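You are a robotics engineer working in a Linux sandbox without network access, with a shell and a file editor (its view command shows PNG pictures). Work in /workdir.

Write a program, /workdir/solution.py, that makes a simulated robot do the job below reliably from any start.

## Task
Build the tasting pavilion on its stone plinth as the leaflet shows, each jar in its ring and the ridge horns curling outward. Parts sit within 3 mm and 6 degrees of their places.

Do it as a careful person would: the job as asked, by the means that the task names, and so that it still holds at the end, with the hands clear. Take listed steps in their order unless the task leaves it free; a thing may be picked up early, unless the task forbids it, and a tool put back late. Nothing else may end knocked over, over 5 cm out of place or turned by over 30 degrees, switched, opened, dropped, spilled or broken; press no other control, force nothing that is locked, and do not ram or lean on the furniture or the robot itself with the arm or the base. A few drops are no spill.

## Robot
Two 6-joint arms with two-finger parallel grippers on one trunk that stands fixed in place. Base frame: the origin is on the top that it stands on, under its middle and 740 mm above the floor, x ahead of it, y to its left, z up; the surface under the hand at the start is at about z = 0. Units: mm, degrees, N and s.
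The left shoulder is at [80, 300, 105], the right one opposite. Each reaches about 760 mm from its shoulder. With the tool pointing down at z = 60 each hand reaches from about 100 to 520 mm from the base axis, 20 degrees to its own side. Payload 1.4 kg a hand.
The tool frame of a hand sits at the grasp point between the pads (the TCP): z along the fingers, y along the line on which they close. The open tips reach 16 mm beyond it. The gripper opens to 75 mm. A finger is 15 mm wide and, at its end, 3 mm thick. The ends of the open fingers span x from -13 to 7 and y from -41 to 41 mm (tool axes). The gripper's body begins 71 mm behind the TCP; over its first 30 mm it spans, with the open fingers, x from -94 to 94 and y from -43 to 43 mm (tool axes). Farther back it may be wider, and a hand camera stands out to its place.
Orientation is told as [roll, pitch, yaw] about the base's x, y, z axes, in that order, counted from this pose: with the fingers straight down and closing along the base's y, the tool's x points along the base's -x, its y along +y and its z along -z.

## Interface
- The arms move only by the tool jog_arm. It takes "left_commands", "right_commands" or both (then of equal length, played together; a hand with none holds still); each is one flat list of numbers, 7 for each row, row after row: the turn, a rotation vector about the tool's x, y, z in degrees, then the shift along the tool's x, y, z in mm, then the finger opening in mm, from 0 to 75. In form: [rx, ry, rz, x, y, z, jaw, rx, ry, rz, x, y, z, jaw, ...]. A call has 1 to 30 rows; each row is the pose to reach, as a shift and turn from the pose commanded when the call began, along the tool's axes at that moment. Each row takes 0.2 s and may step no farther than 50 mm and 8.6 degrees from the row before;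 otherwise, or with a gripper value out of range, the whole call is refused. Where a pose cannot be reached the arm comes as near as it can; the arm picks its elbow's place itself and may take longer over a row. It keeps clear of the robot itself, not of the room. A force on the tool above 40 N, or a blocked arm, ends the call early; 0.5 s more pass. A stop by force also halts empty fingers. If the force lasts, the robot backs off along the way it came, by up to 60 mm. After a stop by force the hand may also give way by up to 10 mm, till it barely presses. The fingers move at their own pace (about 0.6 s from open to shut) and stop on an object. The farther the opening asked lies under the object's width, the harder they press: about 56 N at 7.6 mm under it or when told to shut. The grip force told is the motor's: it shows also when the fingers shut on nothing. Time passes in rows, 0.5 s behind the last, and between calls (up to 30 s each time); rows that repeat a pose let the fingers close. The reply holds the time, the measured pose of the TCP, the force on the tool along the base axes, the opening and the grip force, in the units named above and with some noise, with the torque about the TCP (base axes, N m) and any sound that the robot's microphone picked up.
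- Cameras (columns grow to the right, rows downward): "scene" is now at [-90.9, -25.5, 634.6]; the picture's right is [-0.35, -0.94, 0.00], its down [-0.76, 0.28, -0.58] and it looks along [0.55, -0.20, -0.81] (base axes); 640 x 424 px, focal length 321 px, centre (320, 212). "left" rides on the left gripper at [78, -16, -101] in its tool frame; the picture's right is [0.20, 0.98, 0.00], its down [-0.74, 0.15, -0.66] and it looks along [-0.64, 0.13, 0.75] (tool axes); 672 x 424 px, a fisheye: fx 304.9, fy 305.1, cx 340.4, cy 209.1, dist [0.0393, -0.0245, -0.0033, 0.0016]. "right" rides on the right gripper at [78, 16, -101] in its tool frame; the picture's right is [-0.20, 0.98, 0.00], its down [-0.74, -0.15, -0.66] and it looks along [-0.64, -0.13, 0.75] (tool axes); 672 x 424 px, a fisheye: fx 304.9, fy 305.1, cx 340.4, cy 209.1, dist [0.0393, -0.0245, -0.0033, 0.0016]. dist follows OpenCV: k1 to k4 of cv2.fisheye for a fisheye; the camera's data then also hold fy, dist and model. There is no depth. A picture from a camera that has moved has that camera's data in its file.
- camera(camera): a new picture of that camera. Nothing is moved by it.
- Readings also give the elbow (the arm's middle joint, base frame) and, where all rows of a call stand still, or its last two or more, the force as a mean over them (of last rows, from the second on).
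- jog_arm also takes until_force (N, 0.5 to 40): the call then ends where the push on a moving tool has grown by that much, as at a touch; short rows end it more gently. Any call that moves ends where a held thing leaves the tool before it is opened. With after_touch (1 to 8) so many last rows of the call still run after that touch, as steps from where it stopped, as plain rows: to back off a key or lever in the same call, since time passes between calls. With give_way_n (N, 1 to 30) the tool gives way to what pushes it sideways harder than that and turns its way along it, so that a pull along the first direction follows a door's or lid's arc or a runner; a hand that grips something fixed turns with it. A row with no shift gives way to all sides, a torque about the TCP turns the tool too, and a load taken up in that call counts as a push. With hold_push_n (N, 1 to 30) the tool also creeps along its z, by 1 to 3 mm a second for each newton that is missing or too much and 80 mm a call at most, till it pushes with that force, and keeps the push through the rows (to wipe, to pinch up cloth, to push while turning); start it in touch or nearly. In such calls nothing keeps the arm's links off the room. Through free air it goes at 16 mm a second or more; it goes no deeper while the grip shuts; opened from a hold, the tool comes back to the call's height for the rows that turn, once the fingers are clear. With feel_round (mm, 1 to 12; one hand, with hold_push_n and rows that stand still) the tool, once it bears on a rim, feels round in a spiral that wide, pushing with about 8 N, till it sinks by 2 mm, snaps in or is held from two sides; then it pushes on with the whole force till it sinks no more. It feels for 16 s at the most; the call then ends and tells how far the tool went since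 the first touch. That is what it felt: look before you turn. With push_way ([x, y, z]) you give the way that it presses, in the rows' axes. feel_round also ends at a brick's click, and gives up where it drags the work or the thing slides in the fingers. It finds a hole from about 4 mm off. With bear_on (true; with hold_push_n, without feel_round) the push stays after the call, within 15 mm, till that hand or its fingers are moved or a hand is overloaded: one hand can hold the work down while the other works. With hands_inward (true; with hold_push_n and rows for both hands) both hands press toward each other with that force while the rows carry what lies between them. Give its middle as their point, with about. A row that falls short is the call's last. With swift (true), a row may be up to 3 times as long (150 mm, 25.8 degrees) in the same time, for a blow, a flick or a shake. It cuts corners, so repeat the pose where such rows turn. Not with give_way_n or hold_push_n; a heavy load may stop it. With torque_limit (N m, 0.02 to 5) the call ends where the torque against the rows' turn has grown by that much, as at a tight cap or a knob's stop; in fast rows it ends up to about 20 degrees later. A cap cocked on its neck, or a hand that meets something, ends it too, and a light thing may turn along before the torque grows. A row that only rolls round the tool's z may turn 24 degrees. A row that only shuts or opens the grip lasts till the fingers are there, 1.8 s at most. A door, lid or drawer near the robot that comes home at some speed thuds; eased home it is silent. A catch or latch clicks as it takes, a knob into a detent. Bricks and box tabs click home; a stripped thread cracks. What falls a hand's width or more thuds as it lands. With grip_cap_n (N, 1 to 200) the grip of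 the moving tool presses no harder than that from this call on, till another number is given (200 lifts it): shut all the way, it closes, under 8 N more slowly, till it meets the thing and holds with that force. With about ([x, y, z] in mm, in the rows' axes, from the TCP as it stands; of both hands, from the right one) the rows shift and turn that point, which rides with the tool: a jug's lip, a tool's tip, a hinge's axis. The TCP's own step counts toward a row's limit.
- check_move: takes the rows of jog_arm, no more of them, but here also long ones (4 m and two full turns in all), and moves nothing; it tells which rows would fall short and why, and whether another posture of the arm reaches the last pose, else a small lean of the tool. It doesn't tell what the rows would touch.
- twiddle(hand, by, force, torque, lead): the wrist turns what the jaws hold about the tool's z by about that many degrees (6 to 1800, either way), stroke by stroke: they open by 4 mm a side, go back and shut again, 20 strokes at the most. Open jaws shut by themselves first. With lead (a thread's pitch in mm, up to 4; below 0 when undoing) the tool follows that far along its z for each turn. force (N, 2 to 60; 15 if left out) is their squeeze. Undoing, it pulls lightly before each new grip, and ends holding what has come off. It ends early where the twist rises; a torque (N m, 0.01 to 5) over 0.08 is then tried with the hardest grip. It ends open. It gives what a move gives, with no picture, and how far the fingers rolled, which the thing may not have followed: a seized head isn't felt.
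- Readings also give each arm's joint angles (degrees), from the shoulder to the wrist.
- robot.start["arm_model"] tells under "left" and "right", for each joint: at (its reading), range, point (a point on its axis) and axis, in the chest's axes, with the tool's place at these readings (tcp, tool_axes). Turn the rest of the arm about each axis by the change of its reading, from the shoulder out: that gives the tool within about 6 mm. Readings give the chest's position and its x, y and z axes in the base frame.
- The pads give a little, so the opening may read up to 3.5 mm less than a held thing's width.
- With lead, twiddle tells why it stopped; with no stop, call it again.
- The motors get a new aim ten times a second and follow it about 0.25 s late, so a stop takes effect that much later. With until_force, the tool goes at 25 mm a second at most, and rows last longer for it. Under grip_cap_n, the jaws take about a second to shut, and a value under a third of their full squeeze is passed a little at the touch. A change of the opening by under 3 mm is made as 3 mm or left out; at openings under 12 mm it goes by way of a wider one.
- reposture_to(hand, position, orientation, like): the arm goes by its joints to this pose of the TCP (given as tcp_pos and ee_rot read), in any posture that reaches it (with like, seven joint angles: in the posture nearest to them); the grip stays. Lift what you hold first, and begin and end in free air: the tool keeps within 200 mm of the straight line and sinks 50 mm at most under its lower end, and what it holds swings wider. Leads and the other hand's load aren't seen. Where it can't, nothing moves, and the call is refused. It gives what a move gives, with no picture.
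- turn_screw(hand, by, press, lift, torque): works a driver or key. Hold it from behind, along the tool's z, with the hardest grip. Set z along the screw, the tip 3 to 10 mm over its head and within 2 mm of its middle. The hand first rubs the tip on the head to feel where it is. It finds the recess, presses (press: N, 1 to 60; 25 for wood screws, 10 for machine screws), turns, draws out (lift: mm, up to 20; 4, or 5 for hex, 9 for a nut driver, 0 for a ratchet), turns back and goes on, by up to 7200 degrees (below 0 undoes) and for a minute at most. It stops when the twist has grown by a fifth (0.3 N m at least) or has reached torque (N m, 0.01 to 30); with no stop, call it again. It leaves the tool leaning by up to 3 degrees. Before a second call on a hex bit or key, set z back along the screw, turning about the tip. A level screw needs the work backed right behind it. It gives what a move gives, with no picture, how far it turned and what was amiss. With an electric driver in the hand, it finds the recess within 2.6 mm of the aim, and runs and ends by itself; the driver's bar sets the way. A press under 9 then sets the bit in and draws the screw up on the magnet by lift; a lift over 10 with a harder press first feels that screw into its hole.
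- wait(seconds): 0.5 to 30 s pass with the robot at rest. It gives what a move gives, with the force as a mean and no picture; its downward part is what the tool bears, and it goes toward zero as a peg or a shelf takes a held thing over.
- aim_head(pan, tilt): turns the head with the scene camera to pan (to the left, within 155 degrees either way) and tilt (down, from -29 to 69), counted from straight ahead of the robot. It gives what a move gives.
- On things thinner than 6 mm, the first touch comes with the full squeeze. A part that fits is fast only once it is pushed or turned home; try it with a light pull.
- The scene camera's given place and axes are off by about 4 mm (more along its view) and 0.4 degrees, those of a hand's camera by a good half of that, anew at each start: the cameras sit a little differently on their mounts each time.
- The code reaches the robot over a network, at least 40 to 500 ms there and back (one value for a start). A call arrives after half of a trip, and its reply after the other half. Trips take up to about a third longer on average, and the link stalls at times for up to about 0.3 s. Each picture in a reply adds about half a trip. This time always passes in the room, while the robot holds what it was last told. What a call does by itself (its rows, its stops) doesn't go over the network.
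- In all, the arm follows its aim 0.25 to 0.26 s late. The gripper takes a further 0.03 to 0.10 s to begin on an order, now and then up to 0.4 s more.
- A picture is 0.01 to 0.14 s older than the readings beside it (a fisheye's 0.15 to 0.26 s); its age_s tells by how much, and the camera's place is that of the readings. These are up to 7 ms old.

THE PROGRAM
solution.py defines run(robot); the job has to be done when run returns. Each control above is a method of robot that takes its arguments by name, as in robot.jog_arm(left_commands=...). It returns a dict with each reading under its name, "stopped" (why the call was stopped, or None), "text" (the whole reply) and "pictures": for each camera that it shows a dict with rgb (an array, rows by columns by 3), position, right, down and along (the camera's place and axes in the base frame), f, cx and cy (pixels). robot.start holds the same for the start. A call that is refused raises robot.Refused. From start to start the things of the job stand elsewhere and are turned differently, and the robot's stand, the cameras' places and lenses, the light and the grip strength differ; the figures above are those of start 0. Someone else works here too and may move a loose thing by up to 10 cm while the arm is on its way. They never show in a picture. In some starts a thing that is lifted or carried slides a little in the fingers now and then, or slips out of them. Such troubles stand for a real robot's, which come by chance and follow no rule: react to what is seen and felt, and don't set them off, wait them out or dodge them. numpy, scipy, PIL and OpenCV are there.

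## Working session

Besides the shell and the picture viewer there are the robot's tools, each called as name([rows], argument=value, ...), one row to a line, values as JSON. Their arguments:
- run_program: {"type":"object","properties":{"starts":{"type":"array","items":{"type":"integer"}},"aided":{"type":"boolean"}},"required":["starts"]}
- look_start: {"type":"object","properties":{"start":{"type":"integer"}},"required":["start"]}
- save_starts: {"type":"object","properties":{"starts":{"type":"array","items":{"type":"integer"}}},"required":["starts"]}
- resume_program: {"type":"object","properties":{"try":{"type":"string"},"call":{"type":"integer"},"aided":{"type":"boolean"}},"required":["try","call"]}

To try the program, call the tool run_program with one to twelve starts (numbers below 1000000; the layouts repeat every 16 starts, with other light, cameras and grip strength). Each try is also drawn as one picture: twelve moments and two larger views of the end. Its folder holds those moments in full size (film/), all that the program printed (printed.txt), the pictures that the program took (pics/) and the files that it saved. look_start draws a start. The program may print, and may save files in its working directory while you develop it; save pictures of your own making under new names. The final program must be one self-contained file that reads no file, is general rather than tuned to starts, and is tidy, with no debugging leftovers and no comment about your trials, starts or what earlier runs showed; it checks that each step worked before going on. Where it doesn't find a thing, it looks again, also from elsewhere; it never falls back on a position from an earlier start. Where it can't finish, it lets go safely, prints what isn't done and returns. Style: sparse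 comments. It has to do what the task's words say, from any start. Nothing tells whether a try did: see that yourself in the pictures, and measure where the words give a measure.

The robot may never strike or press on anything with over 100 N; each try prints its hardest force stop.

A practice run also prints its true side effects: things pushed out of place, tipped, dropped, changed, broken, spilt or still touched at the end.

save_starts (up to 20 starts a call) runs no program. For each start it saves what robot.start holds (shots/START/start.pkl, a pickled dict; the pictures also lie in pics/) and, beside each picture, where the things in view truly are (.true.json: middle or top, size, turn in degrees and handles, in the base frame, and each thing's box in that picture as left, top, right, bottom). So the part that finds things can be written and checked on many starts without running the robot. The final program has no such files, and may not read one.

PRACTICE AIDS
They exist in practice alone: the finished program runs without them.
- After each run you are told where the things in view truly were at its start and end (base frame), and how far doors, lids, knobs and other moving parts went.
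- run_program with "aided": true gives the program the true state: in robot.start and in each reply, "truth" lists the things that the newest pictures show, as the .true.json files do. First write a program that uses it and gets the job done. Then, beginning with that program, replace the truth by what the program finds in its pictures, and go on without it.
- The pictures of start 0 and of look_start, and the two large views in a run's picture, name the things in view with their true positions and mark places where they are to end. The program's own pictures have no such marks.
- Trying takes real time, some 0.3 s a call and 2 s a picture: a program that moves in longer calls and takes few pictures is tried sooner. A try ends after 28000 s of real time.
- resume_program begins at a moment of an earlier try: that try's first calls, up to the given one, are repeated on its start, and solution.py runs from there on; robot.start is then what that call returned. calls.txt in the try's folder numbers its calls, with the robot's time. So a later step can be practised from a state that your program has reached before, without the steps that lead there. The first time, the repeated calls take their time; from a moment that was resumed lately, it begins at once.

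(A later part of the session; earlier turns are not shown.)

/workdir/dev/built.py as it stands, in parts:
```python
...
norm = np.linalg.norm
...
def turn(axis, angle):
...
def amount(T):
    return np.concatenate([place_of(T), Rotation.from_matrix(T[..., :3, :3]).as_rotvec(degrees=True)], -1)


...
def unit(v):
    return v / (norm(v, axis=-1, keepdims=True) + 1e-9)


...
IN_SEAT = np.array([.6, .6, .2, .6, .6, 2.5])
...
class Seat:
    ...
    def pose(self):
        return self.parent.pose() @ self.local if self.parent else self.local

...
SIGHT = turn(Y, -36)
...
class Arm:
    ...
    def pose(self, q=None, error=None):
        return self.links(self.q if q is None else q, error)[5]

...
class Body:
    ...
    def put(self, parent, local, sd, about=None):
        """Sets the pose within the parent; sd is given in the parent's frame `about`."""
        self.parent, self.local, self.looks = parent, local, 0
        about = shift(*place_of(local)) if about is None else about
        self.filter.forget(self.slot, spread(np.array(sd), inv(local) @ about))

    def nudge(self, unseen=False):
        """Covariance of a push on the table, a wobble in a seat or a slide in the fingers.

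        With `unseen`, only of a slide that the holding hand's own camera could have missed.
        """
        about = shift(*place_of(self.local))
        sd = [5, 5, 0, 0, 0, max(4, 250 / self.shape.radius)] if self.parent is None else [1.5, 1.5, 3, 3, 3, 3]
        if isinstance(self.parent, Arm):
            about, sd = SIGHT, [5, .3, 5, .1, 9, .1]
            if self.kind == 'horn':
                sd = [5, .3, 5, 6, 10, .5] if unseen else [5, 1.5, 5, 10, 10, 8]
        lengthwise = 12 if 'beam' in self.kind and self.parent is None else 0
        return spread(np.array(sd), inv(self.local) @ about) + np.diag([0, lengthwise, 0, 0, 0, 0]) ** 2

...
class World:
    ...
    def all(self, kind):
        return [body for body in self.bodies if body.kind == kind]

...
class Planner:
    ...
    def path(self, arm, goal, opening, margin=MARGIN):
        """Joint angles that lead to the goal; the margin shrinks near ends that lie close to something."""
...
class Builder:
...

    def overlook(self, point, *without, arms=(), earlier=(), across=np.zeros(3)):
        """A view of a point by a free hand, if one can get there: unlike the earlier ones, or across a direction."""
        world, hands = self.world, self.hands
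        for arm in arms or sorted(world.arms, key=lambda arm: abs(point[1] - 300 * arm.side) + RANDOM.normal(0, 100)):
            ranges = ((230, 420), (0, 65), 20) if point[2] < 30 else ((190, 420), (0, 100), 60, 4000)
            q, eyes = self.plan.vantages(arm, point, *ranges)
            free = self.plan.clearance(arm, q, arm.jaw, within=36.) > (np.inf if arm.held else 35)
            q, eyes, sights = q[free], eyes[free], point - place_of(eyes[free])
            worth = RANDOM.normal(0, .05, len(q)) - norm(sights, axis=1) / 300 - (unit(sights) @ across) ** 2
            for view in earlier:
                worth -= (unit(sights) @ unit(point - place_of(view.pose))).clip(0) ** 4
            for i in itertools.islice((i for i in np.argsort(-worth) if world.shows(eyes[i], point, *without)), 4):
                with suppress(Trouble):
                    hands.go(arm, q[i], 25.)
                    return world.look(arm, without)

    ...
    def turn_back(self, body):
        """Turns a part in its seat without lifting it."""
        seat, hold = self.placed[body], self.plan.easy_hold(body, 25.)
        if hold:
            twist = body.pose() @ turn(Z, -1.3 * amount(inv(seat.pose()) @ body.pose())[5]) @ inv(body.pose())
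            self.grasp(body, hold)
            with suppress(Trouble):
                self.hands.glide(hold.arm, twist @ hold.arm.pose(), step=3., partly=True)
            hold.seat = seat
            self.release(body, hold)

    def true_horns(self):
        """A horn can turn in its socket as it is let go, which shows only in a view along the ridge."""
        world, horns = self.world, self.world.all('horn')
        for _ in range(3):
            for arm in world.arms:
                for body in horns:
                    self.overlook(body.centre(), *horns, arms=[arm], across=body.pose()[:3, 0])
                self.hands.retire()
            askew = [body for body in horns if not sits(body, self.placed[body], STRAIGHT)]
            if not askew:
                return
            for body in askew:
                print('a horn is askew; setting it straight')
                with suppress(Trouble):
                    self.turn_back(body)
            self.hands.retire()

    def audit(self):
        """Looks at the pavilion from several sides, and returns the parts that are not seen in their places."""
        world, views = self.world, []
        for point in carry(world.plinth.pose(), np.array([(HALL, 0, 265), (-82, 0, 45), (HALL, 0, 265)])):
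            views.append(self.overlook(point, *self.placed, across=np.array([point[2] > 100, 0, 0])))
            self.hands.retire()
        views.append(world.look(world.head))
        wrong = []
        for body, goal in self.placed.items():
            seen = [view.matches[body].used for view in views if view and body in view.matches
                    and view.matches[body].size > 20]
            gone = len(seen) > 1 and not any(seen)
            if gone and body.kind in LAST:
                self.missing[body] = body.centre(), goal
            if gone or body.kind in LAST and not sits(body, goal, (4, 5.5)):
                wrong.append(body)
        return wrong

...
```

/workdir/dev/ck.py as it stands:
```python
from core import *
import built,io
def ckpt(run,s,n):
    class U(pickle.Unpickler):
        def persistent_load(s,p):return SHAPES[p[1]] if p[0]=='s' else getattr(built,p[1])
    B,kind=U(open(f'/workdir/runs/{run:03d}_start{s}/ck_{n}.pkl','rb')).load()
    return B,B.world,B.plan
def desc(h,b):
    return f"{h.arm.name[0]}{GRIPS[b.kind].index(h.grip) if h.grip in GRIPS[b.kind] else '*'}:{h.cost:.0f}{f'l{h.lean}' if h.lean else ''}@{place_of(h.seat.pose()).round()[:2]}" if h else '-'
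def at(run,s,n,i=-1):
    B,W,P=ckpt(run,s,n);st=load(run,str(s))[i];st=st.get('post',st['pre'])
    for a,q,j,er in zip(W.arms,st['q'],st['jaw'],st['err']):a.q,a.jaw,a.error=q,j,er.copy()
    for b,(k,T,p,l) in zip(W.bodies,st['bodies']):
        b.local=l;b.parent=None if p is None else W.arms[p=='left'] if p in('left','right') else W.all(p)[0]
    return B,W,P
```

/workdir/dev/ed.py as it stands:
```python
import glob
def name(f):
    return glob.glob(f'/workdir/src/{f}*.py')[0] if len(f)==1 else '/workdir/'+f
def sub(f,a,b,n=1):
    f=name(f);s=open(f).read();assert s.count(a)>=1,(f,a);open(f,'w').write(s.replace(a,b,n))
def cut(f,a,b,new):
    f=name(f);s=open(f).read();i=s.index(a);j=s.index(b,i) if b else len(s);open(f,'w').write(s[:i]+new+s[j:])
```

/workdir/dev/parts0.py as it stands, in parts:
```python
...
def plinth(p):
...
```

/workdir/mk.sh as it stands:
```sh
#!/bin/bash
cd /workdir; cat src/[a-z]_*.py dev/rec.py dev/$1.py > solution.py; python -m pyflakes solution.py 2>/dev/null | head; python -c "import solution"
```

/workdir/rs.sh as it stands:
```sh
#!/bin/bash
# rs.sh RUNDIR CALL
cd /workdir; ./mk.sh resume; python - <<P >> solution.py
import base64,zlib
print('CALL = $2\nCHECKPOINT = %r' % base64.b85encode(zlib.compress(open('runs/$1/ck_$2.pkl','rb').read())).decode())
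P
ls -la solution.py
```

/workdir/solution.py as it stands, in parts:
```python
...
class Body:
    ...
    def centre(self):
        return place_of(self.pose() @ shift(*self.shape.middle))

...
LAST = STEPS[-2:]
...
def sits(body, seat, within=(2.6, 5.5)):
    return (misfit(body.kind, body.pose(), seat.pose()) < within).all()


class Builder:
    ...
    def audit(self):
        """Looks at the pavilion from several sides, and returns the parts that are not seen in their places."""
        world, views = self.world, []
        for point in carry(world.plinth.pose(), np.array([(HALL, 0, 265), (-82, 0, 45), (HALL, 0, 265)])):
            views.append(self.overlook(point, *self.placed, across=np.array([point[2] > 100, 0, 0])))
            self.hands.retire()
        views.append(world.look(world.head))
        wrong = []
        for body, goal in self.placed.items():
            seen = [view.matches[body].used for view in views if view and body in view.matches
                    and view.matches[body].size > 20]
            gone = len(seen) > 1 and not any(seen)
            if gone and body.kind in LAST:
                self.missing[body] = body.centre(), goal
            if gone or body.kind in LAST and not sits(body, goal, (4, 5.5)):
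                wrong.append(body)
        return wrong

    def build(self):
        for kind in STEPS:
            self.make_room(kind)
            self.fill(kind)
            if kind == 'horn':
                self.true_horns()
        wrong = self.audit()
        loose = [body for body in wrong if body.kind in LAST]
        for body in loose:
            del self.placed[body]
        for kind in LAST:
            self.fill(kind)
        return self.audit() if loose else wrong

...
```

```bash
cd /workdir/dev && python - <<'P'
from ed import *
sub('c',"""            about, sd = SIGHT, [5, .3, 5, .1, 9, .1]
""","""            rock = 1.5 if self.kind == 'wide roof' else .1
            about, sd = SIGHT, [5, .3, 5, rock, 9, rock]
""")
sub('h',"""earlier=(), across=np.zeros(3)):
        \"\"\"A view of a point by a free hand, if one can get there: unlike the earlier ones, or across a direction.\"\"\"""",
"""earlier=(), aslant=()):
        \"\"\"A view of a point by a free hand, if one can get there: unlike the earlier ones, or aslant to some axes.\"\"\"""")
sub('h',"""norm(sights, axis=1) / 300 - (unit(sights) @ across) ** 2
""","""norm(sights, axis=1) / 300
            for axis in aslant:
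                worth -= 3 * (abs(unit(sights) @ axis) - .63) ** 2
""")
sub('h',"""which shows only in a view along the ridge.\"\"\"
        world, horns = self.world, self.world.all('horn')
        for _ in range(3):
""","""which shows best in views aslant to the ridge.\"\"\"
        world, horns = self.world, self.world.all('horn')
        for _ in range(3):
            for body in horns:
                body.put(body.parent, body.local, IN_SEAT)
""")
sub('h',"across=body.pose()[:3, 0])","aslant=body.pose()[:3, :2].T)")
sub('h',"across=np.array([point[2] > 100, 0, 0])))","aslant=world.plinth.pose()[:3, :2].T))")
sub('h',"turn(Z, -1.3 * amount(","turn(Z, -amount(")
P
cd .. && awk 'length>120' src/*.py; ./mk.sh full; python - <<'P'
import sys; sys.path.insert(0,'/workdir/dev')
P
ls runs/027_start57 | head -40
```

```text
calls.txt
ck_124.pkl
ck_162.pkl
ck_202.pkl
ck_238.pkl
ck_280.pkl
ck_318.pkl
ck_358.pkl
ck_391.pkl
ck_42.pkl
ck_432.pkl
ck_505.pkl
ck_545.pkl
ck_584.pkl
ck_718.pkl
ck_85.pkl
film
film.png
log.pkl
pics
printed.txt
solution.py
story.txt
```

```bash
cd /workdir && ./rs.sh 027_start57 584
```

```text
-rw-r--r-- 1 agent agent 394929 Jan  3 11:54 solution.py
```

resume_program(try="027_start57", call=584)

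```text
start 57: the program ran to its end; ended at 1604 s after 143 calls; force stops 0; side effects: none; picture: runs/028_start57/film.png
truly, at the start (base frame, mm): teak post middle [251.0, 180.0, 79.0], turned -110.0 degrees; teak post middle [231.0, 124.0, 79.0], turned -110.0 degrees; teak post middle [211.0, 67.0, 79.0], turned -110.0 degrees; teak post middle [191.0, 11.0, 79.0], turned -110.0 degrees; jam tasting jar middle [433.0, -509.0, 32.0], turned 42.0 degrees; choco tasting jar middle [413.0, -413.0, 32.0], turned 22.0 degrees; long beam middle [308.0, 122.0, 6.0], turned -91.0 degrees; long beam middle [354.0, 50.0, 6.0], turned -94.0 degrees; short beam middle [397.0, 127.0, 6.0], turned -89.0 degrees; short beam middle [454.0, 3.0, 6.0], turned 94.0 degrees; wide roof middle [231.0, -523.0, 31.0], turned -100.0 degrees; steep roof middle [469.0, -256.0, 37.0], turned -141.0 degrees; ridge horn middle [157.0, 65.0, 27.0], turned -110.0 degrees; ridge horn middle [138.0, 13.0, 27.0], turned -110.0 degrees; tasting sign middle [191.0, 170.0, 35.0], turned -110.0 degrees; stone plinth middle [257.0, -200.0, 21.0], turned -90.0 degrees
truly, at the end (base frame, mm): teak post middle [222.0, -130.0, 89.0], turned -180.0 degrees; teak post middle [222.0, -270.0, 89.0], turned 180.0 degrees; teak post middle [318.0, -130.0, 89.0], turned -180.0 degrees; teak post middle [318.0, -270.0, 89.0], turned -180.0 degrees; jam tasting jar middle [270.0, -172.0, 52.0], turned 116.0 degrees; choco tasting jar middle [271.0, -227.0, 52.0], turned 98.0 degrees; long beam middle [222.0, -200.0, 141.0], turned -90.0 degrees; long beam middle [318.0, -200.0, 141.0], turned -90.0 degrees; short beam middle [271.0, -129.0, 153.0], turned 180.0 degrees;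 short beam middle [270.0, -270.0, 153.0], turned 0.0 degrees; wide roof middle [270.0, -200.0, 168.0], turned -90.0 degrees; steep roof middle [270.0, -200.0, 224.0], turned -90.0 degrees; ridge horn middle [270.0, -229.0, 266.0], turned -94.0 degrees; ridge horn middle [270.0, -171.0, 266.0], turned 90.0 degrees; tasting sign middle [175.0, -200.0, 45.0], turned -90.0 degrees
DONE [] 727 1602.9 1433
```

```bash
cd /workdir/dev && python h3.py 28 57 2>&1 | cut -c1-220 | head -70; grep -v "off h\|  look" ../runs/028_start57/story.txt | cut -c1-200
```

```text
# 57
17 h1 l 42 0.76g -3.4±1.1 d210 [-6  8  2] est[ 0.1 -0.2 -2.9]
18 h1 l 50 0.75g -4.3±1.0 d161 [-8  4  4] est[ 0.2 -0.2 -3.5]
20 h1 l 51 0.75g -4.7±1.0 d155 [-8  4  4] est[ 0.1 -0.2 -3.9]
21 h1 r 40 0.70g -2.8±0.6 d140 [-3 -9  3] est[ 0.1 -0.2 -3.9]
22 h1 l 50 0.74g -4.3±1.0 d145 [-9  4  3] est[ 0.1 -0.3 -4.1]
23 h0 l 41 0.74g 1.0±1.6 d179 [ 9 -2  4] est[ 0.2 -0.1  0.5] | h1 l 45 0.75g -4.3±1.2 d193 [-8  4  4] est[ 0.1 -0.3 -4.2]
25 h0 l 33 0.78- -1.6±1.1 d203 [ 6 -8 -1] est[ 0.3 -0.  -1.1] | h1 l 26 0.78- -3.0±1.2 d243 [-5  9 -1] est[ 0.1 -0.3 -3.4]
26 h0 l 39 0.77- -0.0±1.2 d189 [ 8 -6  1] est[ 0.4 -0.2 -0.5] | h1 l 35 0.77- -3.1±1.2 d222 [-7  7  0] est[ 0.2 -0.4 -3.4]
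  trued [ 0.25 -0.2   0.2   0.19 -0.41 -3.43] [ 0.39  0.02 -0.03  0.11 -0.21 -0.48]
32 h0 l 30 0.78g -0.5±1.1 d218 [ 7 -4 -5] est[ 0.5 -0.2 -0.4] | h1 l 21 0.78g -5.2±1.4 d243 [-7  6 -5] est[ 0.1 -0.4 -3.9]
37 h0 l 18 0.79g 0.1±1.3 d246 [ 7 -5 -5] est[ 0.6 -0.1 -0.3] | h1 l 18 0.78g -5.1±1.6 d273 [-6  6 -5] est[ 0.  -0.5 -4.2]
39 h0 l 41 0.77- -0.9±1.3 d189 [ 9 -5  0] est[-0.1 -0.9 -0.3] | h1 l 36 0.77- -2.9±1.3 d218 [-8  7  0] est[ 1.3 -0.4 -3.7]
41 h0 l 30 0.78g -2.5±1.3 d209 [ 8 -4 -5] est[-0.7 -1.2 -1.7] | h1 l 21 0.78g -6.0±1.4 d233 [-7  6 -4] est[ 3.   0.6 -5.2]
  trued [ 1.92 -0.77  0.88  0.04 -0.06 -5.13] [ 0.18 -0.22  0.67  0.64 -0.76 -1.33]
== horn n584 t0 real1033
  route l5:-0@[149.  16.] l5:-0@[167.  68.] r5:1@[167.  68.] r5:-1@[167.  68.] l16:4@[167.  68.] l16:5@[ 273. -178.]
  took horn 7.2 in hand [-0.21  0.08  1.15 -0.18  0.07 -0.07]
  route - l*:-0@[167.  68.] r5:1@[167.  68.] r5:-1@[167.  68.] l16:4@[167.  68.] l16:5@[ 273. -178.]
  release [0.18 0.09] [0.8, 0.0, 2.5]
  put horn [-0.2  -0.41  0.09  0.08 -0.46 -1.49]
  route l15:4@[167.  68.] l15:10@[ 273. -178.]
  took horn 10.5 in hand [ 1.4  -0.2  -1.8   0.15  1.27 -0.42]
  route - l*:6@[ 273. -178.]
  release [0.86 0.12] [0.4, -1.6, 3.2]
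  put horn [ 0.15 -0.11  0.01 -0.06 -0.11  0.47]
  trued [ 0.25 -0.2   0.2   0.19 -0.41 -3.43] [ 0.39  0.02 -0.03  0.11 -0.21 -0.48]
== sign n670 t1461 real1264
  route l23:2@[197. 169.] l23:4l23@[ 178. -203.]
  took sign 4.2 in hand [-0.7  -0.04  1.03 -0.08 -0.04 -0.02]
  route - l*:3l23@[ 178. -203.]
  release [0.62 0.66] [-0.1, 2.1, 1.8]
  put sign [ 0.29 -0.15  0.02  0.11 -0.5   0.11]
  trued [ 1.92 -0.77  0.88  0.04 -0.06 -5.13] [ 0.18 -0.22  0.67  0.64 -0.76 -1.33]
DONE [] 727 1602.9 1433
```

```bash
cd /workdir/dev && grep "  look" ../runs/028_start57/story.txt | tail -22 | cut -c1-420; cat ck.py; cat crop.py; grep -n "def good" -B3 -A22 ../src/d_vision.py
```

```text
    look 21 n646 right plin!(0,0.00,0.00,0.0) stee(105,0.59,0.97,3.7) horn(49,0.64,0.95,1.8) horn!(43,0.69,0.22,2.5)
    look 22 n657 left stee(211,0.69,0.96,0.5) horn(41,0.73,0.83,0.4)
    look 23 n660 left stee(197,0.71,0.97,1.2) horn(41,0.74,0.81,0.6)
    look 24 n661 scene 
    look 25 n666 left horn(32,0.78,0.91,1.5) horn(26,0.78,0.83,0.8)
    look 26 n668 left horn(39,0.77,0.93,1.1) horn(35,0.77,0.76,1.1)
    look 27 n671 scene 
    look 28 n675 left rack(597,0.73,0.99,1.1) sign(109,0.75,0.91,1.1)
    look 29 n677 left rack(649,0.70,0.98,1.0) sign(138,0.72,0.99,1.2)
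    look 30 n679 left rack(612,0.70,0.98,1.7) sign(152,0.73,0.99,1.6)
    look 31 n685 left sign(145,0.70,0.75,1.1)
    look 32 n688 left plin(184,0.73,0.99,2.5) sign(144,0.73,0.77,0.4) wide!(287,0.65,0.06,1.9) shor!(25,0.53,0.03,1.9)
    look 33 n690 left plin(521,0.67,0.92,2.3) sign(143,0.62,0.97,0.2)
    look 34 n692 scene plin(9,0.80,1.00,0.1) sign!(0,0.00,0.00,0.0)
    look 35 n693 left plin(560,0.66,0.90,1.6) sign(144,0.65,0.94,0.1) wide!(69,0.74,0.25,1.8)
    look 36 n704 left plin(574,0.70,0.92,0.5) sign(111,0.66,0.96,0.4)
    look 37 n711 left plin(430,0.71,0.90,2.7) sign(143,0.75,0.76,0.8) wide!(241,0.57,0.07,0.9)
    look 38 n712 scene 
    look 39 n714 left wide(100,0.67,0.89,5.0) long!(0,0.00,0.00,0.0) long!(0,0.00,0.00,0.0) shor!(0,0.00,0.00,0.0) shor!(0,0.00,0.00,0.0) stee!(204,0.71,0.96,6.9) post!(0,0.00,0.00,0.0) post!(0,0.00,0.00,0.0) post!(0,0.00,0.00,0.0) post!(0,0.00,0.00,0.0) sign!(0,0.00,0.00,0.0) red !(0,0.00,0.00,0.0) gree!(0,0.00,0.00,0.0) horn(41,0.77,0.92,0.8) horn(39,0.73,0.80,1.2)
    look 40 n719 left wide(144,0.74,1.00,1.9) long(34,0.71,1.00,0.5) long!(0,0.00,0.00,0.0) shor!(3,0.00,0.00,0.0) shor!(6,0.66,1.00,0.6) stee!(0,0.00,0.00,0.0) post!(0,0.00,0.00,0.0) post(19,0.75,0.87,0.4) post(52,0.78,0.85,1.6) post(63,0.65,0.95,1.1) sign(106,0.75,0.79,0.5) red (22,0.69,0.91,0.7) gree(23,0.66,0.83,0.4) horn!(0,0.00,0.00,0.0) horn!(0,0.00,0.00,0.0)
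    look 41 n724 left wide!(188,0.64,0.01,1.7) long!(0,0.00,0.00,0.0) long!(0,0.00,0.00,0.0) shor!(0,0.00,0.00,0.0) shor!(0,0.00,0.00,0.0) stee(195,0.76,0.90,1.7) post!(0,0.00,0.00,0.0) post!(0,0.00,0.00,0.0) post!(0,0.00,0.00,0.0) post!(0,0.00,0.00,0.0) sign!(0,0.00,0.00,0.0) red !(0,0.00,0.00,0.0) gree!(0,0.00,0.00,0.0) horn(30,0.78,0.88,2.8) horn(20,0.77,0.85,3.7)
    look 42 n727 scene 
from core import *
import built,io
def ckpt(run,s,n):
    class U(pickle.Unpickler):
        def persistent_load(s,p):return SHAPES[p[1]] if p[0]=='s' else getattr(built,p[1])
    B,kind=U(open(f'/workdir/runs/{run:03d}_start{s}/ck_{n}.pkl','rb')).load()
    return B,B.world,B.plan
def desc(h,b):
    return f"{h.arm.name[0]}{GRIPS[b.kind].index(h.grip) if h.grip in GRIPS[b.kind] else '*'}:{h.cost:.0f}{f'l{h.lean}' if h.lean else ''}@{place_of(h.seat.pose()).round()[:2]}" if h else '-'
def at(run,s,n,i=-1):
    B,W,P=ckpt(run,s,n);st=load(run,str(s))[i];st=st.get('post',st['pre'])
    for a,q,j,er in zip(W.arms,st['q'],st['jaw'],st['err']):a.q,a.jaw,a.error=q,j,er.copy()
    for b,(k,T,p,l) in zip(W.bodies,st['bodies']):
        b.local=l;b.parent=None if p is None else W.arms[p=='left'] if p in('left','right') else W.all(p)[0]
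    return B,W,P
from ck import *
def crop(L,i,kind,R,n=0,S=260):
    W,v=restore(L[i],'post');b=W.all(kind)[n];m=carry(b.pose(),b.shape.middle[None])[0];u=v.project(m[None])[0];h,w=v.rgb.shape[:2]
    if v.fisheye:u=np.array([w-1,h-1])-u
    x,y=int(np.clip(u[0],R,w-R)),int(np.clip(u[1],R,h-R))
    im=overlay(v,[(b.shape,b.pose())],max(2,S//R//2+1),(x-R,y-R,x+R,y+R));im=cv2.resize(im,(S,S),interpolation=cv2.INTER_AREA);cv2.putText(im,str(i),(2,14),0,.5,(0,255,255),1);return im
257-    def merit(self):
258-        return self.support + self.colour / 4 - self.surprise() ** 2 / 200
259-
260:    def good(self):
261-        return self.size > 8 and self.support > .42 and self.colour > max(.25, 1.5 - 2 * self.support)
262-
263-
264-CELL = 3.
265-GRID = np.mgrid[-60:840:CELL, -840:540:CELL].transpose(1, 2, 0)
266-
267-
268-class Evidence:
269-    """What colours a set of views shows in level planes over the table, where nothing known covers it."""
270-
271-    def __init__(self, views, blockers):
272-        self.views, self.masks, self.cache = views, [view.bare(blockers) for view in views], {}
273-
274-    def plane(self, name, z):
275-        """From -1 (surely another colour) over 0 (unseen) to 1."""
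276-        if z not in self.cache:
277-            points = np.dstack([GRID, np.full(GRID.shape[:2], z)])
278-            pixels = [view.project(points) for view in self.views]
279-            self.cache[z] = [(u, sample(mask, u) * view.shows(u))
280-                             for u, mask, view in zip(pixels, self.masks, self.views)]
281-        if (name, z) not in self.cache:
282-            total = sum(seen * (2 * sample(view.colour_map(name), u) - 1)
```

```bash
cd /workdir/dev && python - <<'P'
from ed import *
sub('h',"""            gone = len(seen) > 1 and not any(seen)
            if gone and body.kind in LAST:
                self.missing[body] = body.centre(), goal
            if gone or body.kind in LAST and not sits(body, goal, (4, 5.5)):
""","""            if len(seen) > 1 and not any(seen) or body.kind in LAST and not sits(body, goal, (4, 5.5)):
""")
sub('h',"""            del self.placed[body]
""","""            self.missing[body] = body.centre(), self.placed.pop(body)
""")
P
cd .. && cat src/[a-z]_*.py > solution.py && python -m pyflakes solution.py; python -c "import solution" && awk 'length>120' solution.py; sed -n 1,60p solution.py; grep -n "#" solution.py | head -60; cat src/g_act.py
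```

```text
"""Builds the tasting pavilion.

Models of the parts are fitted to the pictures; a Kalman filter learns the errors of the arms and
cameras from the same fits. Grips and paths are planned against those models.
Units: mm and degrees. Poses are 4x4 matrices, small motions are (shift, rotation vector).
"""
import itertools
import weakref
from collections import Counter
from contextlib import suppress

import cv2
import numpy as np
from scipy.linalg import block_diag
from scipy.spatial import ConvexHull
from scipy.spatial.distance import cdist
from scipy.spatial.transform import Rotation

X, Y, Z = 0, 1, 2
SAME = np.eye(4)
DOWN = np.diag([-1., 1., -1., 1.])
norm = np.linalg.norm
RANDOM = np.random.default_rng(0)


class Trouble(Exception):
    """A step did not work and may be tried again."""


class Missing(Trouble):
    """A thing is not where it was believed to be."""

    def __init__(self, body):
        super().__init__(f'the {body.kind} is not where it was')
        self.body = body


class NoPath(Trouble):
    """The arm has no free way to a posture."""


class Jammed(Trouble):
    """A part did not go into its seat."""


class Lost(Trouble):
    """There is no way to go on."""


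# ---------------------------------------------------------------- geometry

def shift(x=0., y=0., z=0.):
    p = np.stack(np.broadcast_arrays(x, y, z), -1)
    T = np.tile(SAME, p.shape[:-1] + (1, 1))
    T[..., :3, 3] = p
    return T


def turn(axis, angle):
    a = np.radians(np.asarray(angle, float))
50:# ---------------------------------------------------------------- geometry
115:# ---------------------------------------------------------------- shapes
212:# ---------------------------------------------------------------- the kit
334:# Pairs of faces: a frame whose y runs from one to the other, the width, and the x and z that a fingertip may have.
348:# How often a part fits onto itself in a full turn, and how far it may be tipped while it is carried.
369:# How far a part may be off where it is put, as standard deviations of its shift and turn.
439:# ---------------------------------------------------------------- robot model
709:# ---------------------------------------------------------------- vision
711:# Each material lies along a line in (log red/green, log blue/green), counted from the table's tint:
712:# the line's ends, its width and the range of log brightness.
1088:# ---------------------------------------------------------------- what is where
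1295:# ---------------------------------------------------------------- planning
1644:# ---------------------------------------------------------------- moving
1646:CREEP = .8  # The soft arm slides forward by this much as it sets the heavy roof down.
1771:# ---------------------------------------------------------------- the job
1833:    # ------------------------------------------------------------ finding things again
1934:    # ------------------------------------------------------------ one part
2216:    # ------------------------------------------------------------ the whole
# ---------------------------------------------------------------- moving

CREEP = .8  # The soft arm slides forward by this much as it sets the heavy roof down.


def goals(world, kind):
    plinth = world.plinth
    top = SLAB + SHOULDER
    if kind in ('red jar', 'green jar'):
        return [Seat(plinth, shift(HALL, 27 if kind == 'red jar' else -27, SLAB), 7)]
    if kind == 'post':
        return [Seat(plinth, shift(x, y, SLAB), 22) for x, y in SOCKETS]
    if kind == 'long beam':
        return [Seat(plinth, shift(HALL + x, 0, top), 24.5, (0, 2, 4, 6)) for x in (48, -48)]
    if kind == 'short beam':
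        return [Seat(plinth, shift(HALL, y, top + 12) @ turn(Z, 90), 12.5) for y in (-70, 70)]
    if kind == 'wide roof':
        return [Seat(plinth, shift(HALL - CREEP, 0, top + 24 - EAVE), EAVE + 1)]
    if kind == 'steep roof':
        return [Seat(world.all('wide roof')[0], shift(z=POCKET), 13)]
    if kind == 'horn':
        return [Seat(world.all('steep roof')[0], turn(Z, a) @ shift(0, -24, RIDGE), 11, (0, 3, 6)) for a in (0, 180)]
    return [Slot(plinth, shift(-82.4, 0, SLAB), 7.5, (21, 23))]


class Hands:
    def __init__(self, world):
        self.world, self.robot, self.plan = world, world.robot, Planner(world)

    def sync(self, arm):
        """Ties the robot's own command to the present pose, from which the rows are counted."""
        arm.aim, T = arm.q, arm.chain(arm.q)[5]
        angles = Rotation.from_matrix((T @ DOWN)[:3, :3]).as_euler('xyz', degrees=True)
        self.world.read(self.robot.reposture_to(hand=arm.name, position=place_of(T).tolist(),
                                                orientation=angles.tolist()))

    @staticmethod
    def commands(arm, start, rows):
        steps = amount(inv(arm.chain(start)[5]) @ arm.chain(rows)[5])
        rows = np.c_[steps[:, 3:], steps[:, :3], np.full(len(rows), arm.opening)]
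        return {arm.name + '_commands': rows.ravel().tolist()}

    def jog(self, arm, rows):
        """Afterwards the rows are counted from where the arm has got to, which takes up its sag."""
        for k in range(0, len(rows), 24):
            part = np.array(rows[k:k + 24])
            try:
                reply = self.robot.jog_arm(**self.commands(arm, arm.aim, part))
            except self.robot.Refused as refusal:
                raise Trouble(str(refusal)) from None
            self.world.read(reply)
            arm.aim = part[-1]
            behind = amount(inv(arm.chain(arm.q)[5]) @ arm.chain(arm.aim)[5])
            crowded = 'would meet' in reply['text']
            self.plan.wary += 10 * crowded
            if reply['stopped'] or crowded or norm(behind[:3]) > 30 or norm(behind[3:]) > 7:
                arm.aim = arm.q
                raise Trouble(str(reply['stopped'] or 'the arm fell short'))
        arm.aim = arm.q

    def follow(self, arm, path, step=32.):
        """Runs through joint angles, slower where things are near and with a halt at each corner."""
        rows, load = [], arm.held and (arm.held.shape, arm.held.local)
        for a, b in zip([arm.aim] + path[1:], path[1:]):
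            q = np.vstack([a, between(a, b, .5)])
            T = arm.chain(q)[5]
            moves = amount(inv(T[:-1]) @ T[1:])
            gaps = np.repeat(self.plan.clearance(arm, q[::4], arm.jaw, load=load, within=30.), 4)[:len(moves)]
            pace = np.maximum(norm(moves[:, :3], axis=1), norm(moves[:, 3:], axis=1) * 4.5)
            time = np.r_[0, np.cumsum(pace / np.clip(gaps * 1.1, 7, step) + 1e-6)]
            count = int(np.ceil(time[-1]))
            shares = np.interp(np.arange(1, count + 1) * time[-1] / count, time, np.linspace(0, 1, len(q)))
            rows += list(a + (b - a) * shares[:, None]) + [b]
        self.jog(arm, rows)

    def go(self, arm, q, margin=MARGIN, short=0.):
        """Travels to the joint angles, or till the tool is `short` of its goal."""
        path = self.plan.path(arm, q, max(arm.jaw, arm.opening), margin)
        goal = place_of(arm.pose(q))
        while short and len(path) > 1:
            steps = between(path[-2], path.pop(), 1.)
            far = steps[norm(place_of(arm.pose(steps)) - goal, axis=1) > short]
            if len(far):
                path.append(far[-1])
                break
        self.follow(arm, path)

    def reach(self, arm, T, short=0.):
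        q, room = arm.solve(T)
        if room < -.5:
            raise Trouble('out of reach')
        if norm(amount(inv(arm.pose()) @ T) * (1, 1, 1, 3, 3, 3)) > 20:
            self.go(arm, q, short=short)
        elif not short:
            self.glide(arm, T, step=4.)

    def park(self, arm):
        q = PARKS[arm.name]
        if abs(arm.q - q).max() > 3:
            self.go(arm, q)

    def retire(self):
        for arm in self.world.arms * 3:
            with suppress(Trouble):
                self.park(arm)

    def glide(self, arm, *goals, step=5., partly=False):
        """Moves the tool along straight lines; with `partly`, as far as the joints allow."""
        poses = [arm.pose(arm.aim)]
        for goal in goals:
            move = amount(inv(poses[-1]) @ goal)
            count = max(1, int(np.ceil(max(norm(move[:3]), 3 * norm(move[3:])) / step)))
            poses += list(poses[-1] @ motion(np.outer(np.arange(1, count + 1) / count, move)))
        q, room = arm.solve(np.array(poses[1:] + poses[-1:]))
        reached = np.minimum.accumulate(room) > -1
        if not (partly or reached.all()):
            raise Trouble('out of reach')
        self.jog(arm, q[reached])

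    def grip(self, arm, opening):
        if opening != arm.opening:
            arm.opening = float(opening)
            for _ in range(3):
                with suppress(Trouble):
                    return self.jog(arm, [arm.aim] * 4)
python3.13: No module named pyflakes
```

run_program(starts=[100,101,102,103,104,105])

```text
start 100: the program ran to its end; ended at 1442 s after 745 calls; force stops 0; side effects: none; picture: runs/029_start100/film.png
truly, at the start (base frame, mm): teak post middle [265.0, 108.0, 79.0], turned -92.0 degrees; teak post middle [263.0, 48.0, 79.0], turned -92.0 degrees; teak post middle [261.0, -12.0, 79.0], turned -92.0 degrees; teak post middle [260.0, -72.0, 79.0], turned -92.0 degrees; jam tasting jar middle [539.0, -675.0, 32.0], turned -168.0 degrees; choco tasting jar middle [547.0, -493.0, 32.0], turned 117.0 degrees; long beam middle [391.0, 15.0, 6.0], turned 72.0 degrees; long beam middle [221.0, 251.0, 6.0], turned -163.0 degrees; short beam middle [455.0, 35.0, 6.0], turned -89.0 degrees; short beam middle [511.0, 88.0, 6.0], turned -90.0 degrees; wide roof middle [324.0, -594.0, 31.0], turned -61.0 degrees; steep roof middle [501.0, -251.0, 37.0], turned -159.0 degrees; ridge horn middle [211.0, -31.0, 27.0], turned -92.0 degrees; ridge horn middle [209.0, -86.0, 27.0], turned -92.0 degrees; tasting sign middle [211.0, 80.0, 35.0], turned -92.0 degrees; stone plinth middle [307.0, -250.0, 21.0], turned -90.0 degrees
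truly, at the end (base frame, mm): teak post middle [272.0, -180.0, 89.0], turned 180.0 degrees; teak post middle [272.0, -320.0, 89.0], turned 180.0 degrees; teak post middle [368.0, -180.0, 89.0], turned 180.0 degrees; teak post middle [368.0, -320.0, 89.0], turned 180.0 degrees; jam tasting jar middle [321.0, -223.0, 52.0], turned -103.0 degrees; choco tasting jar middle [319.0, -277.0, 52.0], turned -170.0 degrees; long beam middle [368.0, -249.0, 141.0], turned 90.0 degrees; long beam middle [272.0, -250.0, 141.0], turned 90.0 degrees; wide roof middle [320.0, -250.0, 168.0], turned -90.0 degrees; steep roof middle [321.0, -250.0, 224.0], turned -90.0 degrees; ridge horn middle [321.0, -220.0, 266.0], turned 90.0 degrees; ridge horn middle [321.0, -279.0, 266.0], turned -90.0 degrees; tasting sign middle [225.0, -250.0, 45.0], turned -90.0 degrees
the red jar is not where it was; trying again
the red jar did not go in; trying again
the arm fell short; trying again
the horn did not go in; trying again
The pavilion is built.

start 101: the program ran to its end; ended at 1636 s after 754 calls; force stops 0; side effects: none; picture: runs/029_start101/film.png
truly, at the start (base frame, mm): teak post middle [240.0, 190.0, 79.0], turned -110.0 degrees; teak post middle [220.0, 134.0, 79.0], turned -110.0 degrees; teak post middle [200.0, 77.0, 79.0], turned -110.0 degrees; teak post middle [180.0, 20.0, 79.0], turned -110.0 degrees; jam tasting jar middle [543.0, -458.0, 32.0], turned -144.0 degrees; choco tasting jar middle [613.0, -318.0, 32.0], turned -164.0 degrees; long beam middle [360.0, 98.0, 6.0], turned -112.0 degrees; long beam middle [470.0, 168.0, 6.0], turned -85.0 degrees; short beam middle [452.0, -34.0, 6.0], turned 95.0 degrees; short beam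 middle [539.0, 108.0, 6.0], turned -92.0 degrees; wide roof middle [293.0, -486.0, 31.0], turned -4.0 degrees; steep roof middle [493.0, -316.0, 37.0], turned -118.0 degrees; ridge horn middle [146.0, 74.0, 27.0], turned -110.0 degrees; ridge horn middle [127.0, 23.0, 27.0], turned -110.0 degrees; tasting sign middle [180.0, 179.0, 35.0], turned -110.0 degrees; stone plinth middle [307.0, -200.0, 21.0], turned -90.0 degrees
truly, at the end (base frame, mm): teak post middle [272.0, -130.0, 89.0], turned -180.0 degrees; teak post middle [272.0, -270.0, 89.0], turned -180.0 degrees; jam tasting jar middle [320.0, -172.0, 52.0], turned -101.0 degrees; choco tasting jar middle [320.0, -226.0, 52.0], turned -119.0 degrees; wide roof middle [320.0, -200.0, 168.0], turned 90.0 degrees; steep roof middle [320.0, -200.0, 224.0], turned 90.0 degrees; ridge horn middle [320.0, -229.0, 266.0], turned -87.0 degrees; ridge horn middle [321.0, -171.0, 266.0], turned 89.0 degrees; tasting sign middle [225.0, -200.0, 45.0], turned -90.0 degrees
The pavilion is built.

start 102: the program ran to its end; ended at 1935 s after 858 calls; force stops 0; side effects: none; picture: runs/029_start102/film.png
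truly, at the start (base frame, mm): teak post middle [187.0, 186.0, 79.0], turned -59.0 degrees; teak post middle [218.0, 135.0, 79.0], turned -59.0 degrees; teak post middle [249.0, 84.0, 79.0], turned -59.0 degrees; teak post middle [280.0, 32.0, 79.0], turned -59.0 degrees; jam tasting jar middle [163.0, -352.0, 32.0], turned 142.0 degrees; choco tasting jar middle [550.0, -416.0, 32.0], turned -21.0 degrees; long beam middle [359.0, 138.0, 6.0], turned -89.0 degrees; long beam middle [410.0, 143.0, 6.0], turned 94.0 degrees; short beam middle [489.0, 92.0, 6.0], turned -87.0 degrees; short beam middle [482.0, -154.0, 6.0], turned 109.0 degrees; wide roof middle [389.0, -573.0, 31.0], turned 102.0 degrees; steep roof middle [595.0, -317.0, 37.0], turned 93.0 degrees; ridge horn middle [216.0, 40.0, 27.0], turned -59.0 degrees; ridge horn middle [245.0, -7.0, 27.0], turned -59.0 degrees; tasting sign middle [157.0, 133.0, 35.0], turned -59.0 degrees; leaflet middle [617.0, 168.0, 133.0], turned -90.0 degrees
truly, at the end (base frame, mm): teak post middle [272.0, -130.0, 89.0], turned -179.0 degrees; teak post middle [272.0, -270.0, 89.0], turned -90.0 degrees; teak post middle [368.0, -130.0, 89.0], turned -90.0 degrees; teak post middle [368.0, -270.0, 89.0], turned -90.0 degrees; jam tasting jar middle [321.0, -173.0, 52.0], turned -130.0 degrees; choco tasting jar middle [320.0, -227.0, 52.0], turned 38.0 degrees; long beam middle [369.0, -200.0, 141.0], turned -90.0 degrees; long beam middle [272.0, -200.0, 141.0], turned 90.0 degrees; short beam middle [320.0, -129.0, 153.0], turned -180.0 degrees; wide roof middle [321.0, -199.0, 168.0], turned 90.0 degrees; steep roof middle [321.0, -199.0, 224.0], turned 90.0 degrees; ridge horn middle [321.0, -228.0, 266.0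], turned -91.0 degrees; ridge horn middle [321.0, -169.0, 266.0], turned 90.0 degrees; tasting sign middle [225.0, -199.0, 45.0], turned -90.0 degrees
the horn is not where it was; trying again
the horn is not where it was; trying again
out of reach; trying again
a horn is askew; setting it straight
The pavilion is built.

start 103: the program ran to its end; ended at 2587 s after 832 calls; force stops 0; side effects: none; picture: runs/029_start103/film.png
truly, at the start (base frame, mm): teak post middle [307.0, 142.0, 79.0], turned -89.0 degrees; teak post middle [308.0, 82.0, 79.0], turned -89.0 degrees; teak post middle [309.0, 22.0, 79.0], turned -89.0 degrees; teak post middle [310.0, -38.0, 79.0], turned -89.0 degrees; jam tasting jar middle [550.0, -585.0, 32.0], turned 60.0 degrees; choco tasting jar middle [393.0, -639.0, 32.0], turned 21.0 degrees; long beam middle [364.0, -5.0, 6.0], turned -86.0 degrees; long beam middle [423.0, -21.0, 6.0], turned -89.0 degrees; short beam middle [473.0, -45.0, 6.0], turned -101.0 degrees; short beam middle [524.0, 9.0, 6.0], turned 89.0 degrees; wide roof middle [234.0, -629.0, 31.0], turned 0.0 degrees; steep roof middle [546.0, -342.0, 37.0], turned 36.0 degrees; ridge horn middle [260.0, 0.0, 27.0], turned -89.0 degrees; ridge horn middle [261.0, -55.0, 27.0], turned -89.0 degrees; tasting sign middle [254.0, 110.0, 35.0], turned -89.0 degrees; stone plinth middle [307.0, -300.0, 21.0], turned -90.0 degrees
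truly, at the end (base frame, mm): teak post middle [272.0, -230.0, 89.0], turned -180.0 degrees; teak post middle [272.0, -370.0, 89.0], turned 180.0 degrees; teak post middle [368.0, -230.0, 89.0], turned -180.0 degrees; teak post middle [368.0, -370.0, 89.0], turned -90.0 degrees; jam tasting jar middle [320.0, -272.0, 52.0], turned 81.0 degrees; choco tasting jar middle [321.0, -327.0, 52.0], turned 77.0 degrees; long beam middle [393.0, -300.0, 26.0], turned 90.0 degrees; long beam middle [368.0, -300.0, 141.0], turned 90.0 degrees; short beam middle [473.0, -45.0, 6.0], turned -101.0 degrees; short beam middle [524.0, 9.0, 6.0], turned 89.0 degrees; wide roof middle [234.0, -629.0, 31.0], turned 0.0 degrees; steep roof middle [546.0, -342.0, 37.0], turned 36.0 degrees; ridge horn middle [259.0, 0.0, 27.0], turned -89.0 degrees; ridge horn middle [261.0, -55.0, 27.0], turned -89.0 degrees; tasting sign middle [254.0, 110.0, 35.0], turned -89.0 degrees
the green jar did not go in; trying again
the long beam did not go in; trying again
the long beam did not go in; trying again
the long beam did not go in; trying again
the long beam did not go in; trying again
the long beam has moved; trying again
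the long beam did not go in; trying again
the long beam did not go in; trying again
the long beam did not go in; trying again
the long beam did not go in; trying again
no way to bring the long beam; trying again
no way to bring the long beam; trying again
no way to move the long beam; trying again
no way to move the long beam; trying again
no way to move the long beam; trying again
no way to move the long beam; trying again
no way to move the long beam; trying again
no way to move the long beam; trying again
no way to move the long beam; trying again
no way to move the long beam; trying again
no way to move the long beam; trying again
no way to move the long beam; trying again
no way to move the long beam; trying again
no way to move the long beam; trying again
the long beam is not where it was; trying again
no way to move the long beam; trying again
no way to move the long beam; trying again
no way to move the long beam; trying again
no way to move the long beam; trying again
no way to move the long beam; trying again
no way to move the long beam; trying again
no way to move the long beam; trying again
no way to move the long beam; trying again
no way to move the long beam; trying again
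the long beam is not where it was; trying again
no way to move the long beam; trying again
no way to move the long beam; trying again
no way to move the long beam; trying again
no way to move the long beam; trying again
no way to move the long beam; trying again
no way to move the long beam; trying again
no way to move the long beam; trying again
no way to move the long beam; trying again
no way to move the long beam; trying again
no way to move the long beam; trying again
no way to move the long beam; trying again
the long beam is not where it was; trying again
no way to move the long beam; trying again
no way to move the long beam; trying again
the long beam is not where it was; trying again
Stopped: the long beam would not go into its place. Not done: long beam, short beam, short beam, wide roof, steep roof, horn, horn, sign.

start 104: the program ran to its end; ended at 1399 s after 712 calls; force stops 0; side effects: none; picture: runs/029_start104/film.png
truly, at the start (base frame, mm): teak post middle [312.0, 166.0, 79.0], turned -118.0 degrees; teak post middle [284.0, 112.0, 79.0], turned -118.0 degrees; teak post middle [256.0, 59.0, 79.0], turned -118.0 degrees; teak post middle [228.0, 6.0, 79.0], turned -118.0 degrees; jam tasting jar middle [526.0, -448.0, 32.0], turned 156.0 degrees; choco tasting jar middle [428.0, -531.0, 32.0], turned -72.0 degrees; long beam middle [320.0, 299.0, 6.0], turned 19.0 degrees; long beam middle [379.0, 89.0, 6.0], turned 88.0 degrees; short beam middle [443.0, 52.0, 6.0], turned -106.0 degrees; short beam middle [507.0, 117.0, 6.0], turned -95.0 degrees; wide roof middle [256.0, -515.0, 31.0], turned 76.0 degrees; steep roof middle [610.0, -340.0, 37.0], turned 168.0 degrees; ridge horn middle [202.0, 65.0,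 27.0], turned -118.0 degrees; ridge horn middle [177.0, 16.0, 27.0], turned -118.0 degrees; tasting sign middle [251.0, 164.0, 35.0], turned -118.0 degrees; stone plinth middle [307.0, -200.0, 21.0], turned -90.0 degrees
truly, at the end (base frame, mm): teak post middle [272.0, -130.0, 89.0], turned 179.0 degrees; teak post middle [272.0, -270.0, 89.0], turned 180.0 degrees; teak post middle [368.0, -130.0, 89.0], turned 180.0 degrees; jam tasting jar middle [320.0, -172.0, 52.0], turned -158.0 degrees; choco tasting jar middle [320.0, -227.0, 52.0], turned -25.0 degrees; long beam middle [271.0, -200.0, 141.0], turned -90.0 degrees; long beam middle [368.0, -200.0, 141.0], turned 90.0 degrees; short beam middle [320.0, -130.0, 153.0], turned 180.0 degrees; wide roof middle [319.0, -200.0, 168.0], turned 90.0 degrees; steep roof middle [319.0, -200.0, 224.0], turned -89.0 degrees; ridge horn middle [320.0, -229.0, 266.0], turned -88.0 degrees; ridge horn middle [319.0, -170.0, 266.0], turned 93.0 degrees; tasting sign middle [225.0, -200.0, 45.0], turned -90.0 degrees
The pavilion is built.

start 105: the program ran to its end; ended at 1371 s after 651 calls; force stops 0; side effects: none; picture: runs/029_start105/film.png
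truly, at the start (base frame, mm): teak post middle [251.0, 180.0, 79.0], turned -110.0 degrees; teak post middle [231.0, 124.0, 79.0], turned -110.0 degrees; teak post middle [211.0, 67.0, 79.0], turned -110.0 degrees; teak post middle [191.0, 11.0, 79.0], turned -110.0 degrees; jam tasting jar middle [433.0, -509.0, 32.0], turned 42.0 degrees; choco tasting jar middle [413.0, -413.0, 32.0], turned 22.0 degrees; long beam middle [308.0, 122.0, 6.0], turned -91.0 degrees; long beam middle [354.0, 50.0, 6.0], turned -94.0 degrees; short beam middle [397.0, 127.0, 6.0], turned -89.0 degrees; short beam middle [454.0, 3.0, 6.0], turned 94.0 degrees; wide roof middle [231.0, -523.0, 31.0], turned -100.0 degrees; steep roof middle [469.0, -256.0, 37.0], turned -141.0 degrees; ridge horn middle [157.0, 65.0, 27.0], turned -110.0 degrees; ridge horn middle [138.0, 13.0, 27.0], turned -110.0 degrees; tasting sign middle [191.0, 170.0, 35.0], turned -110.0 degrees; stone plinth middle [257.0, -200.0, 21.0], turned -90.0 degrees
truly, at the end (base frame, mm): teak post middle [222.0, -130.0, 89.0], turned -179.0 degrees; teak post middle [222.0, -270.0, 89.0], turned -180.0 degrees; teak post middle [318.0, -130.0, 89.0], turned -180.0 degrees; jam tasting jar middle [271.0, -173.0, 52.0], turned 89.0 degrees; choco tasting jar middle [269.0, -227.0, 52.0], turned 99.0 degrees; wide roof middle [270.0, -199.0, 168.0], turned -90.0 degrees; steep roof middle [271.0, -199.0, 224.0], turned -90.0 degrees; ridge horn middle [270.0, -229.0, 266.0], turned -94.0 degrees; ridge horn middle [271.0, -169.0, 266.0], turned 88.0 degrees; tasting sign middle [175.0, -200.0, 45.0], turned -90.0 degrees
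The pavilion is built.
```

View /workdir/runs/029_start103/film.png

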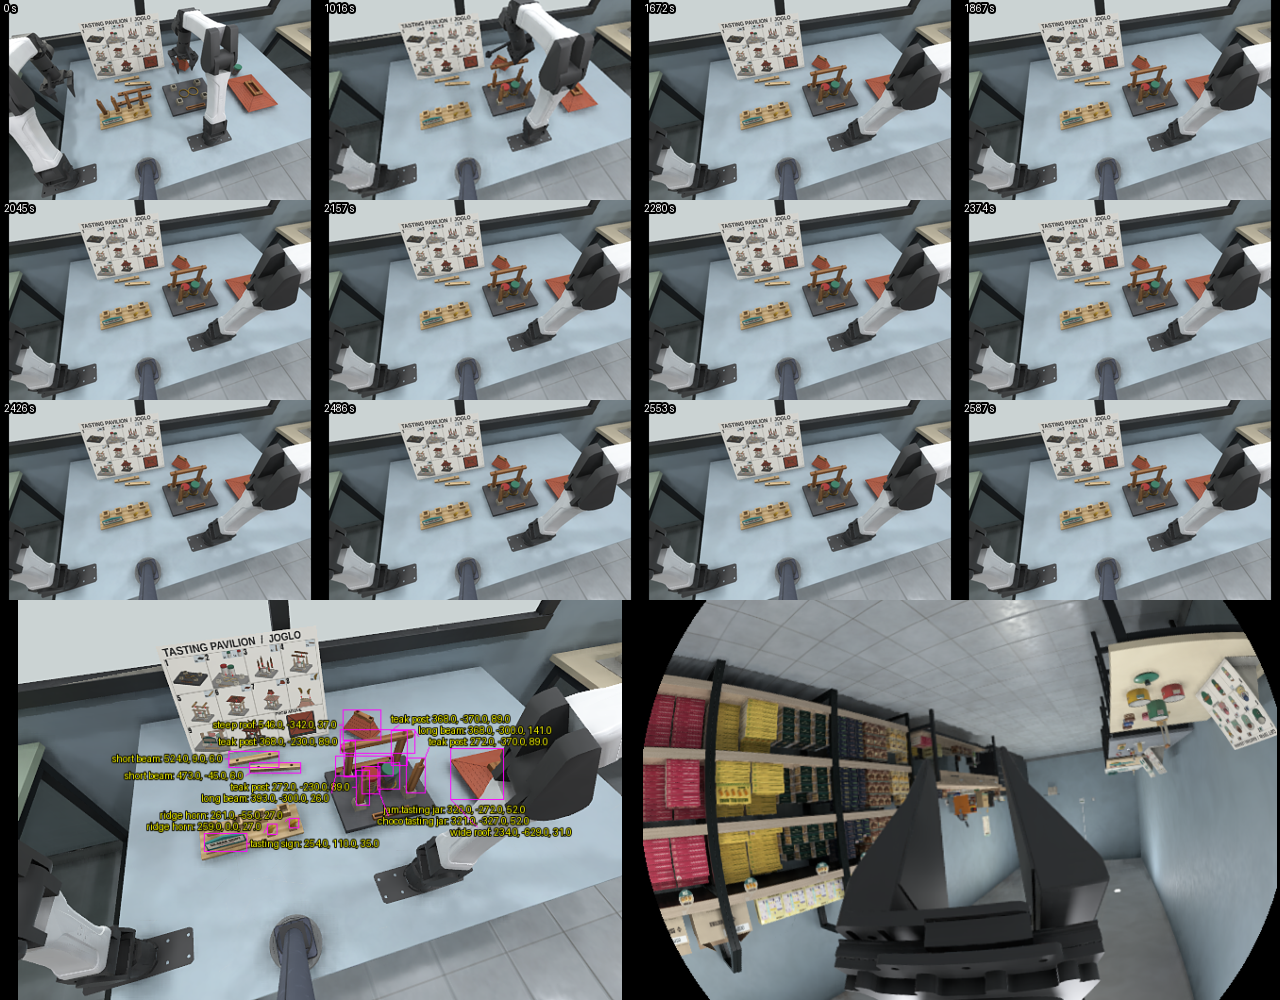

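```bash
cd /workdir && cp solution.py dev/final_029.py && ls runs/029_start103 runs/029_start103/pics | head -30; ls runs/029_start103/pics | wc -l; sed -n 270,290p runs/029_start103/calls.txt | cut -c1-200
```

```text
runs/029_start103:
calls.txt
film
film.png
pics
printed.txt
solution.py

runs/029_start103/pics:
000_left.json
000_left.png
000_right.json
000_right.png
000_scene.json
000_scene.png
006_scene.json
006_scene.png
010_scene.json
010_scene.png
013_right.json
013_right.png
016_right.json
016_right.png
020_right.json
020_right.png
022_right.json
022_right.png
025_right.json
025_right.png
029_right.json
648
270 627.0 s jog_arm
271 627.3 s camera
272 631.6 s jog_arm
273 631.9 s camera
274 634.0 s jog_arm
275 634.2 s camera
276 636.4 s jog_arm
277 636.6 s camera
278 637.4 s camera
279 643.5 s jog_arm
280 647.7 s jog_arm
281 648.0 s camera
282 649.0 s camera
283 655.0 s jog_arm
284 659.0 s jog_arm
285 661.0 s jog_arm
286 662.6 s jog_arm
287 664.1 s jog_arm
288 665.7 s jog_arm
289 666.0 s camera
290 668.2 s jog_arm
```

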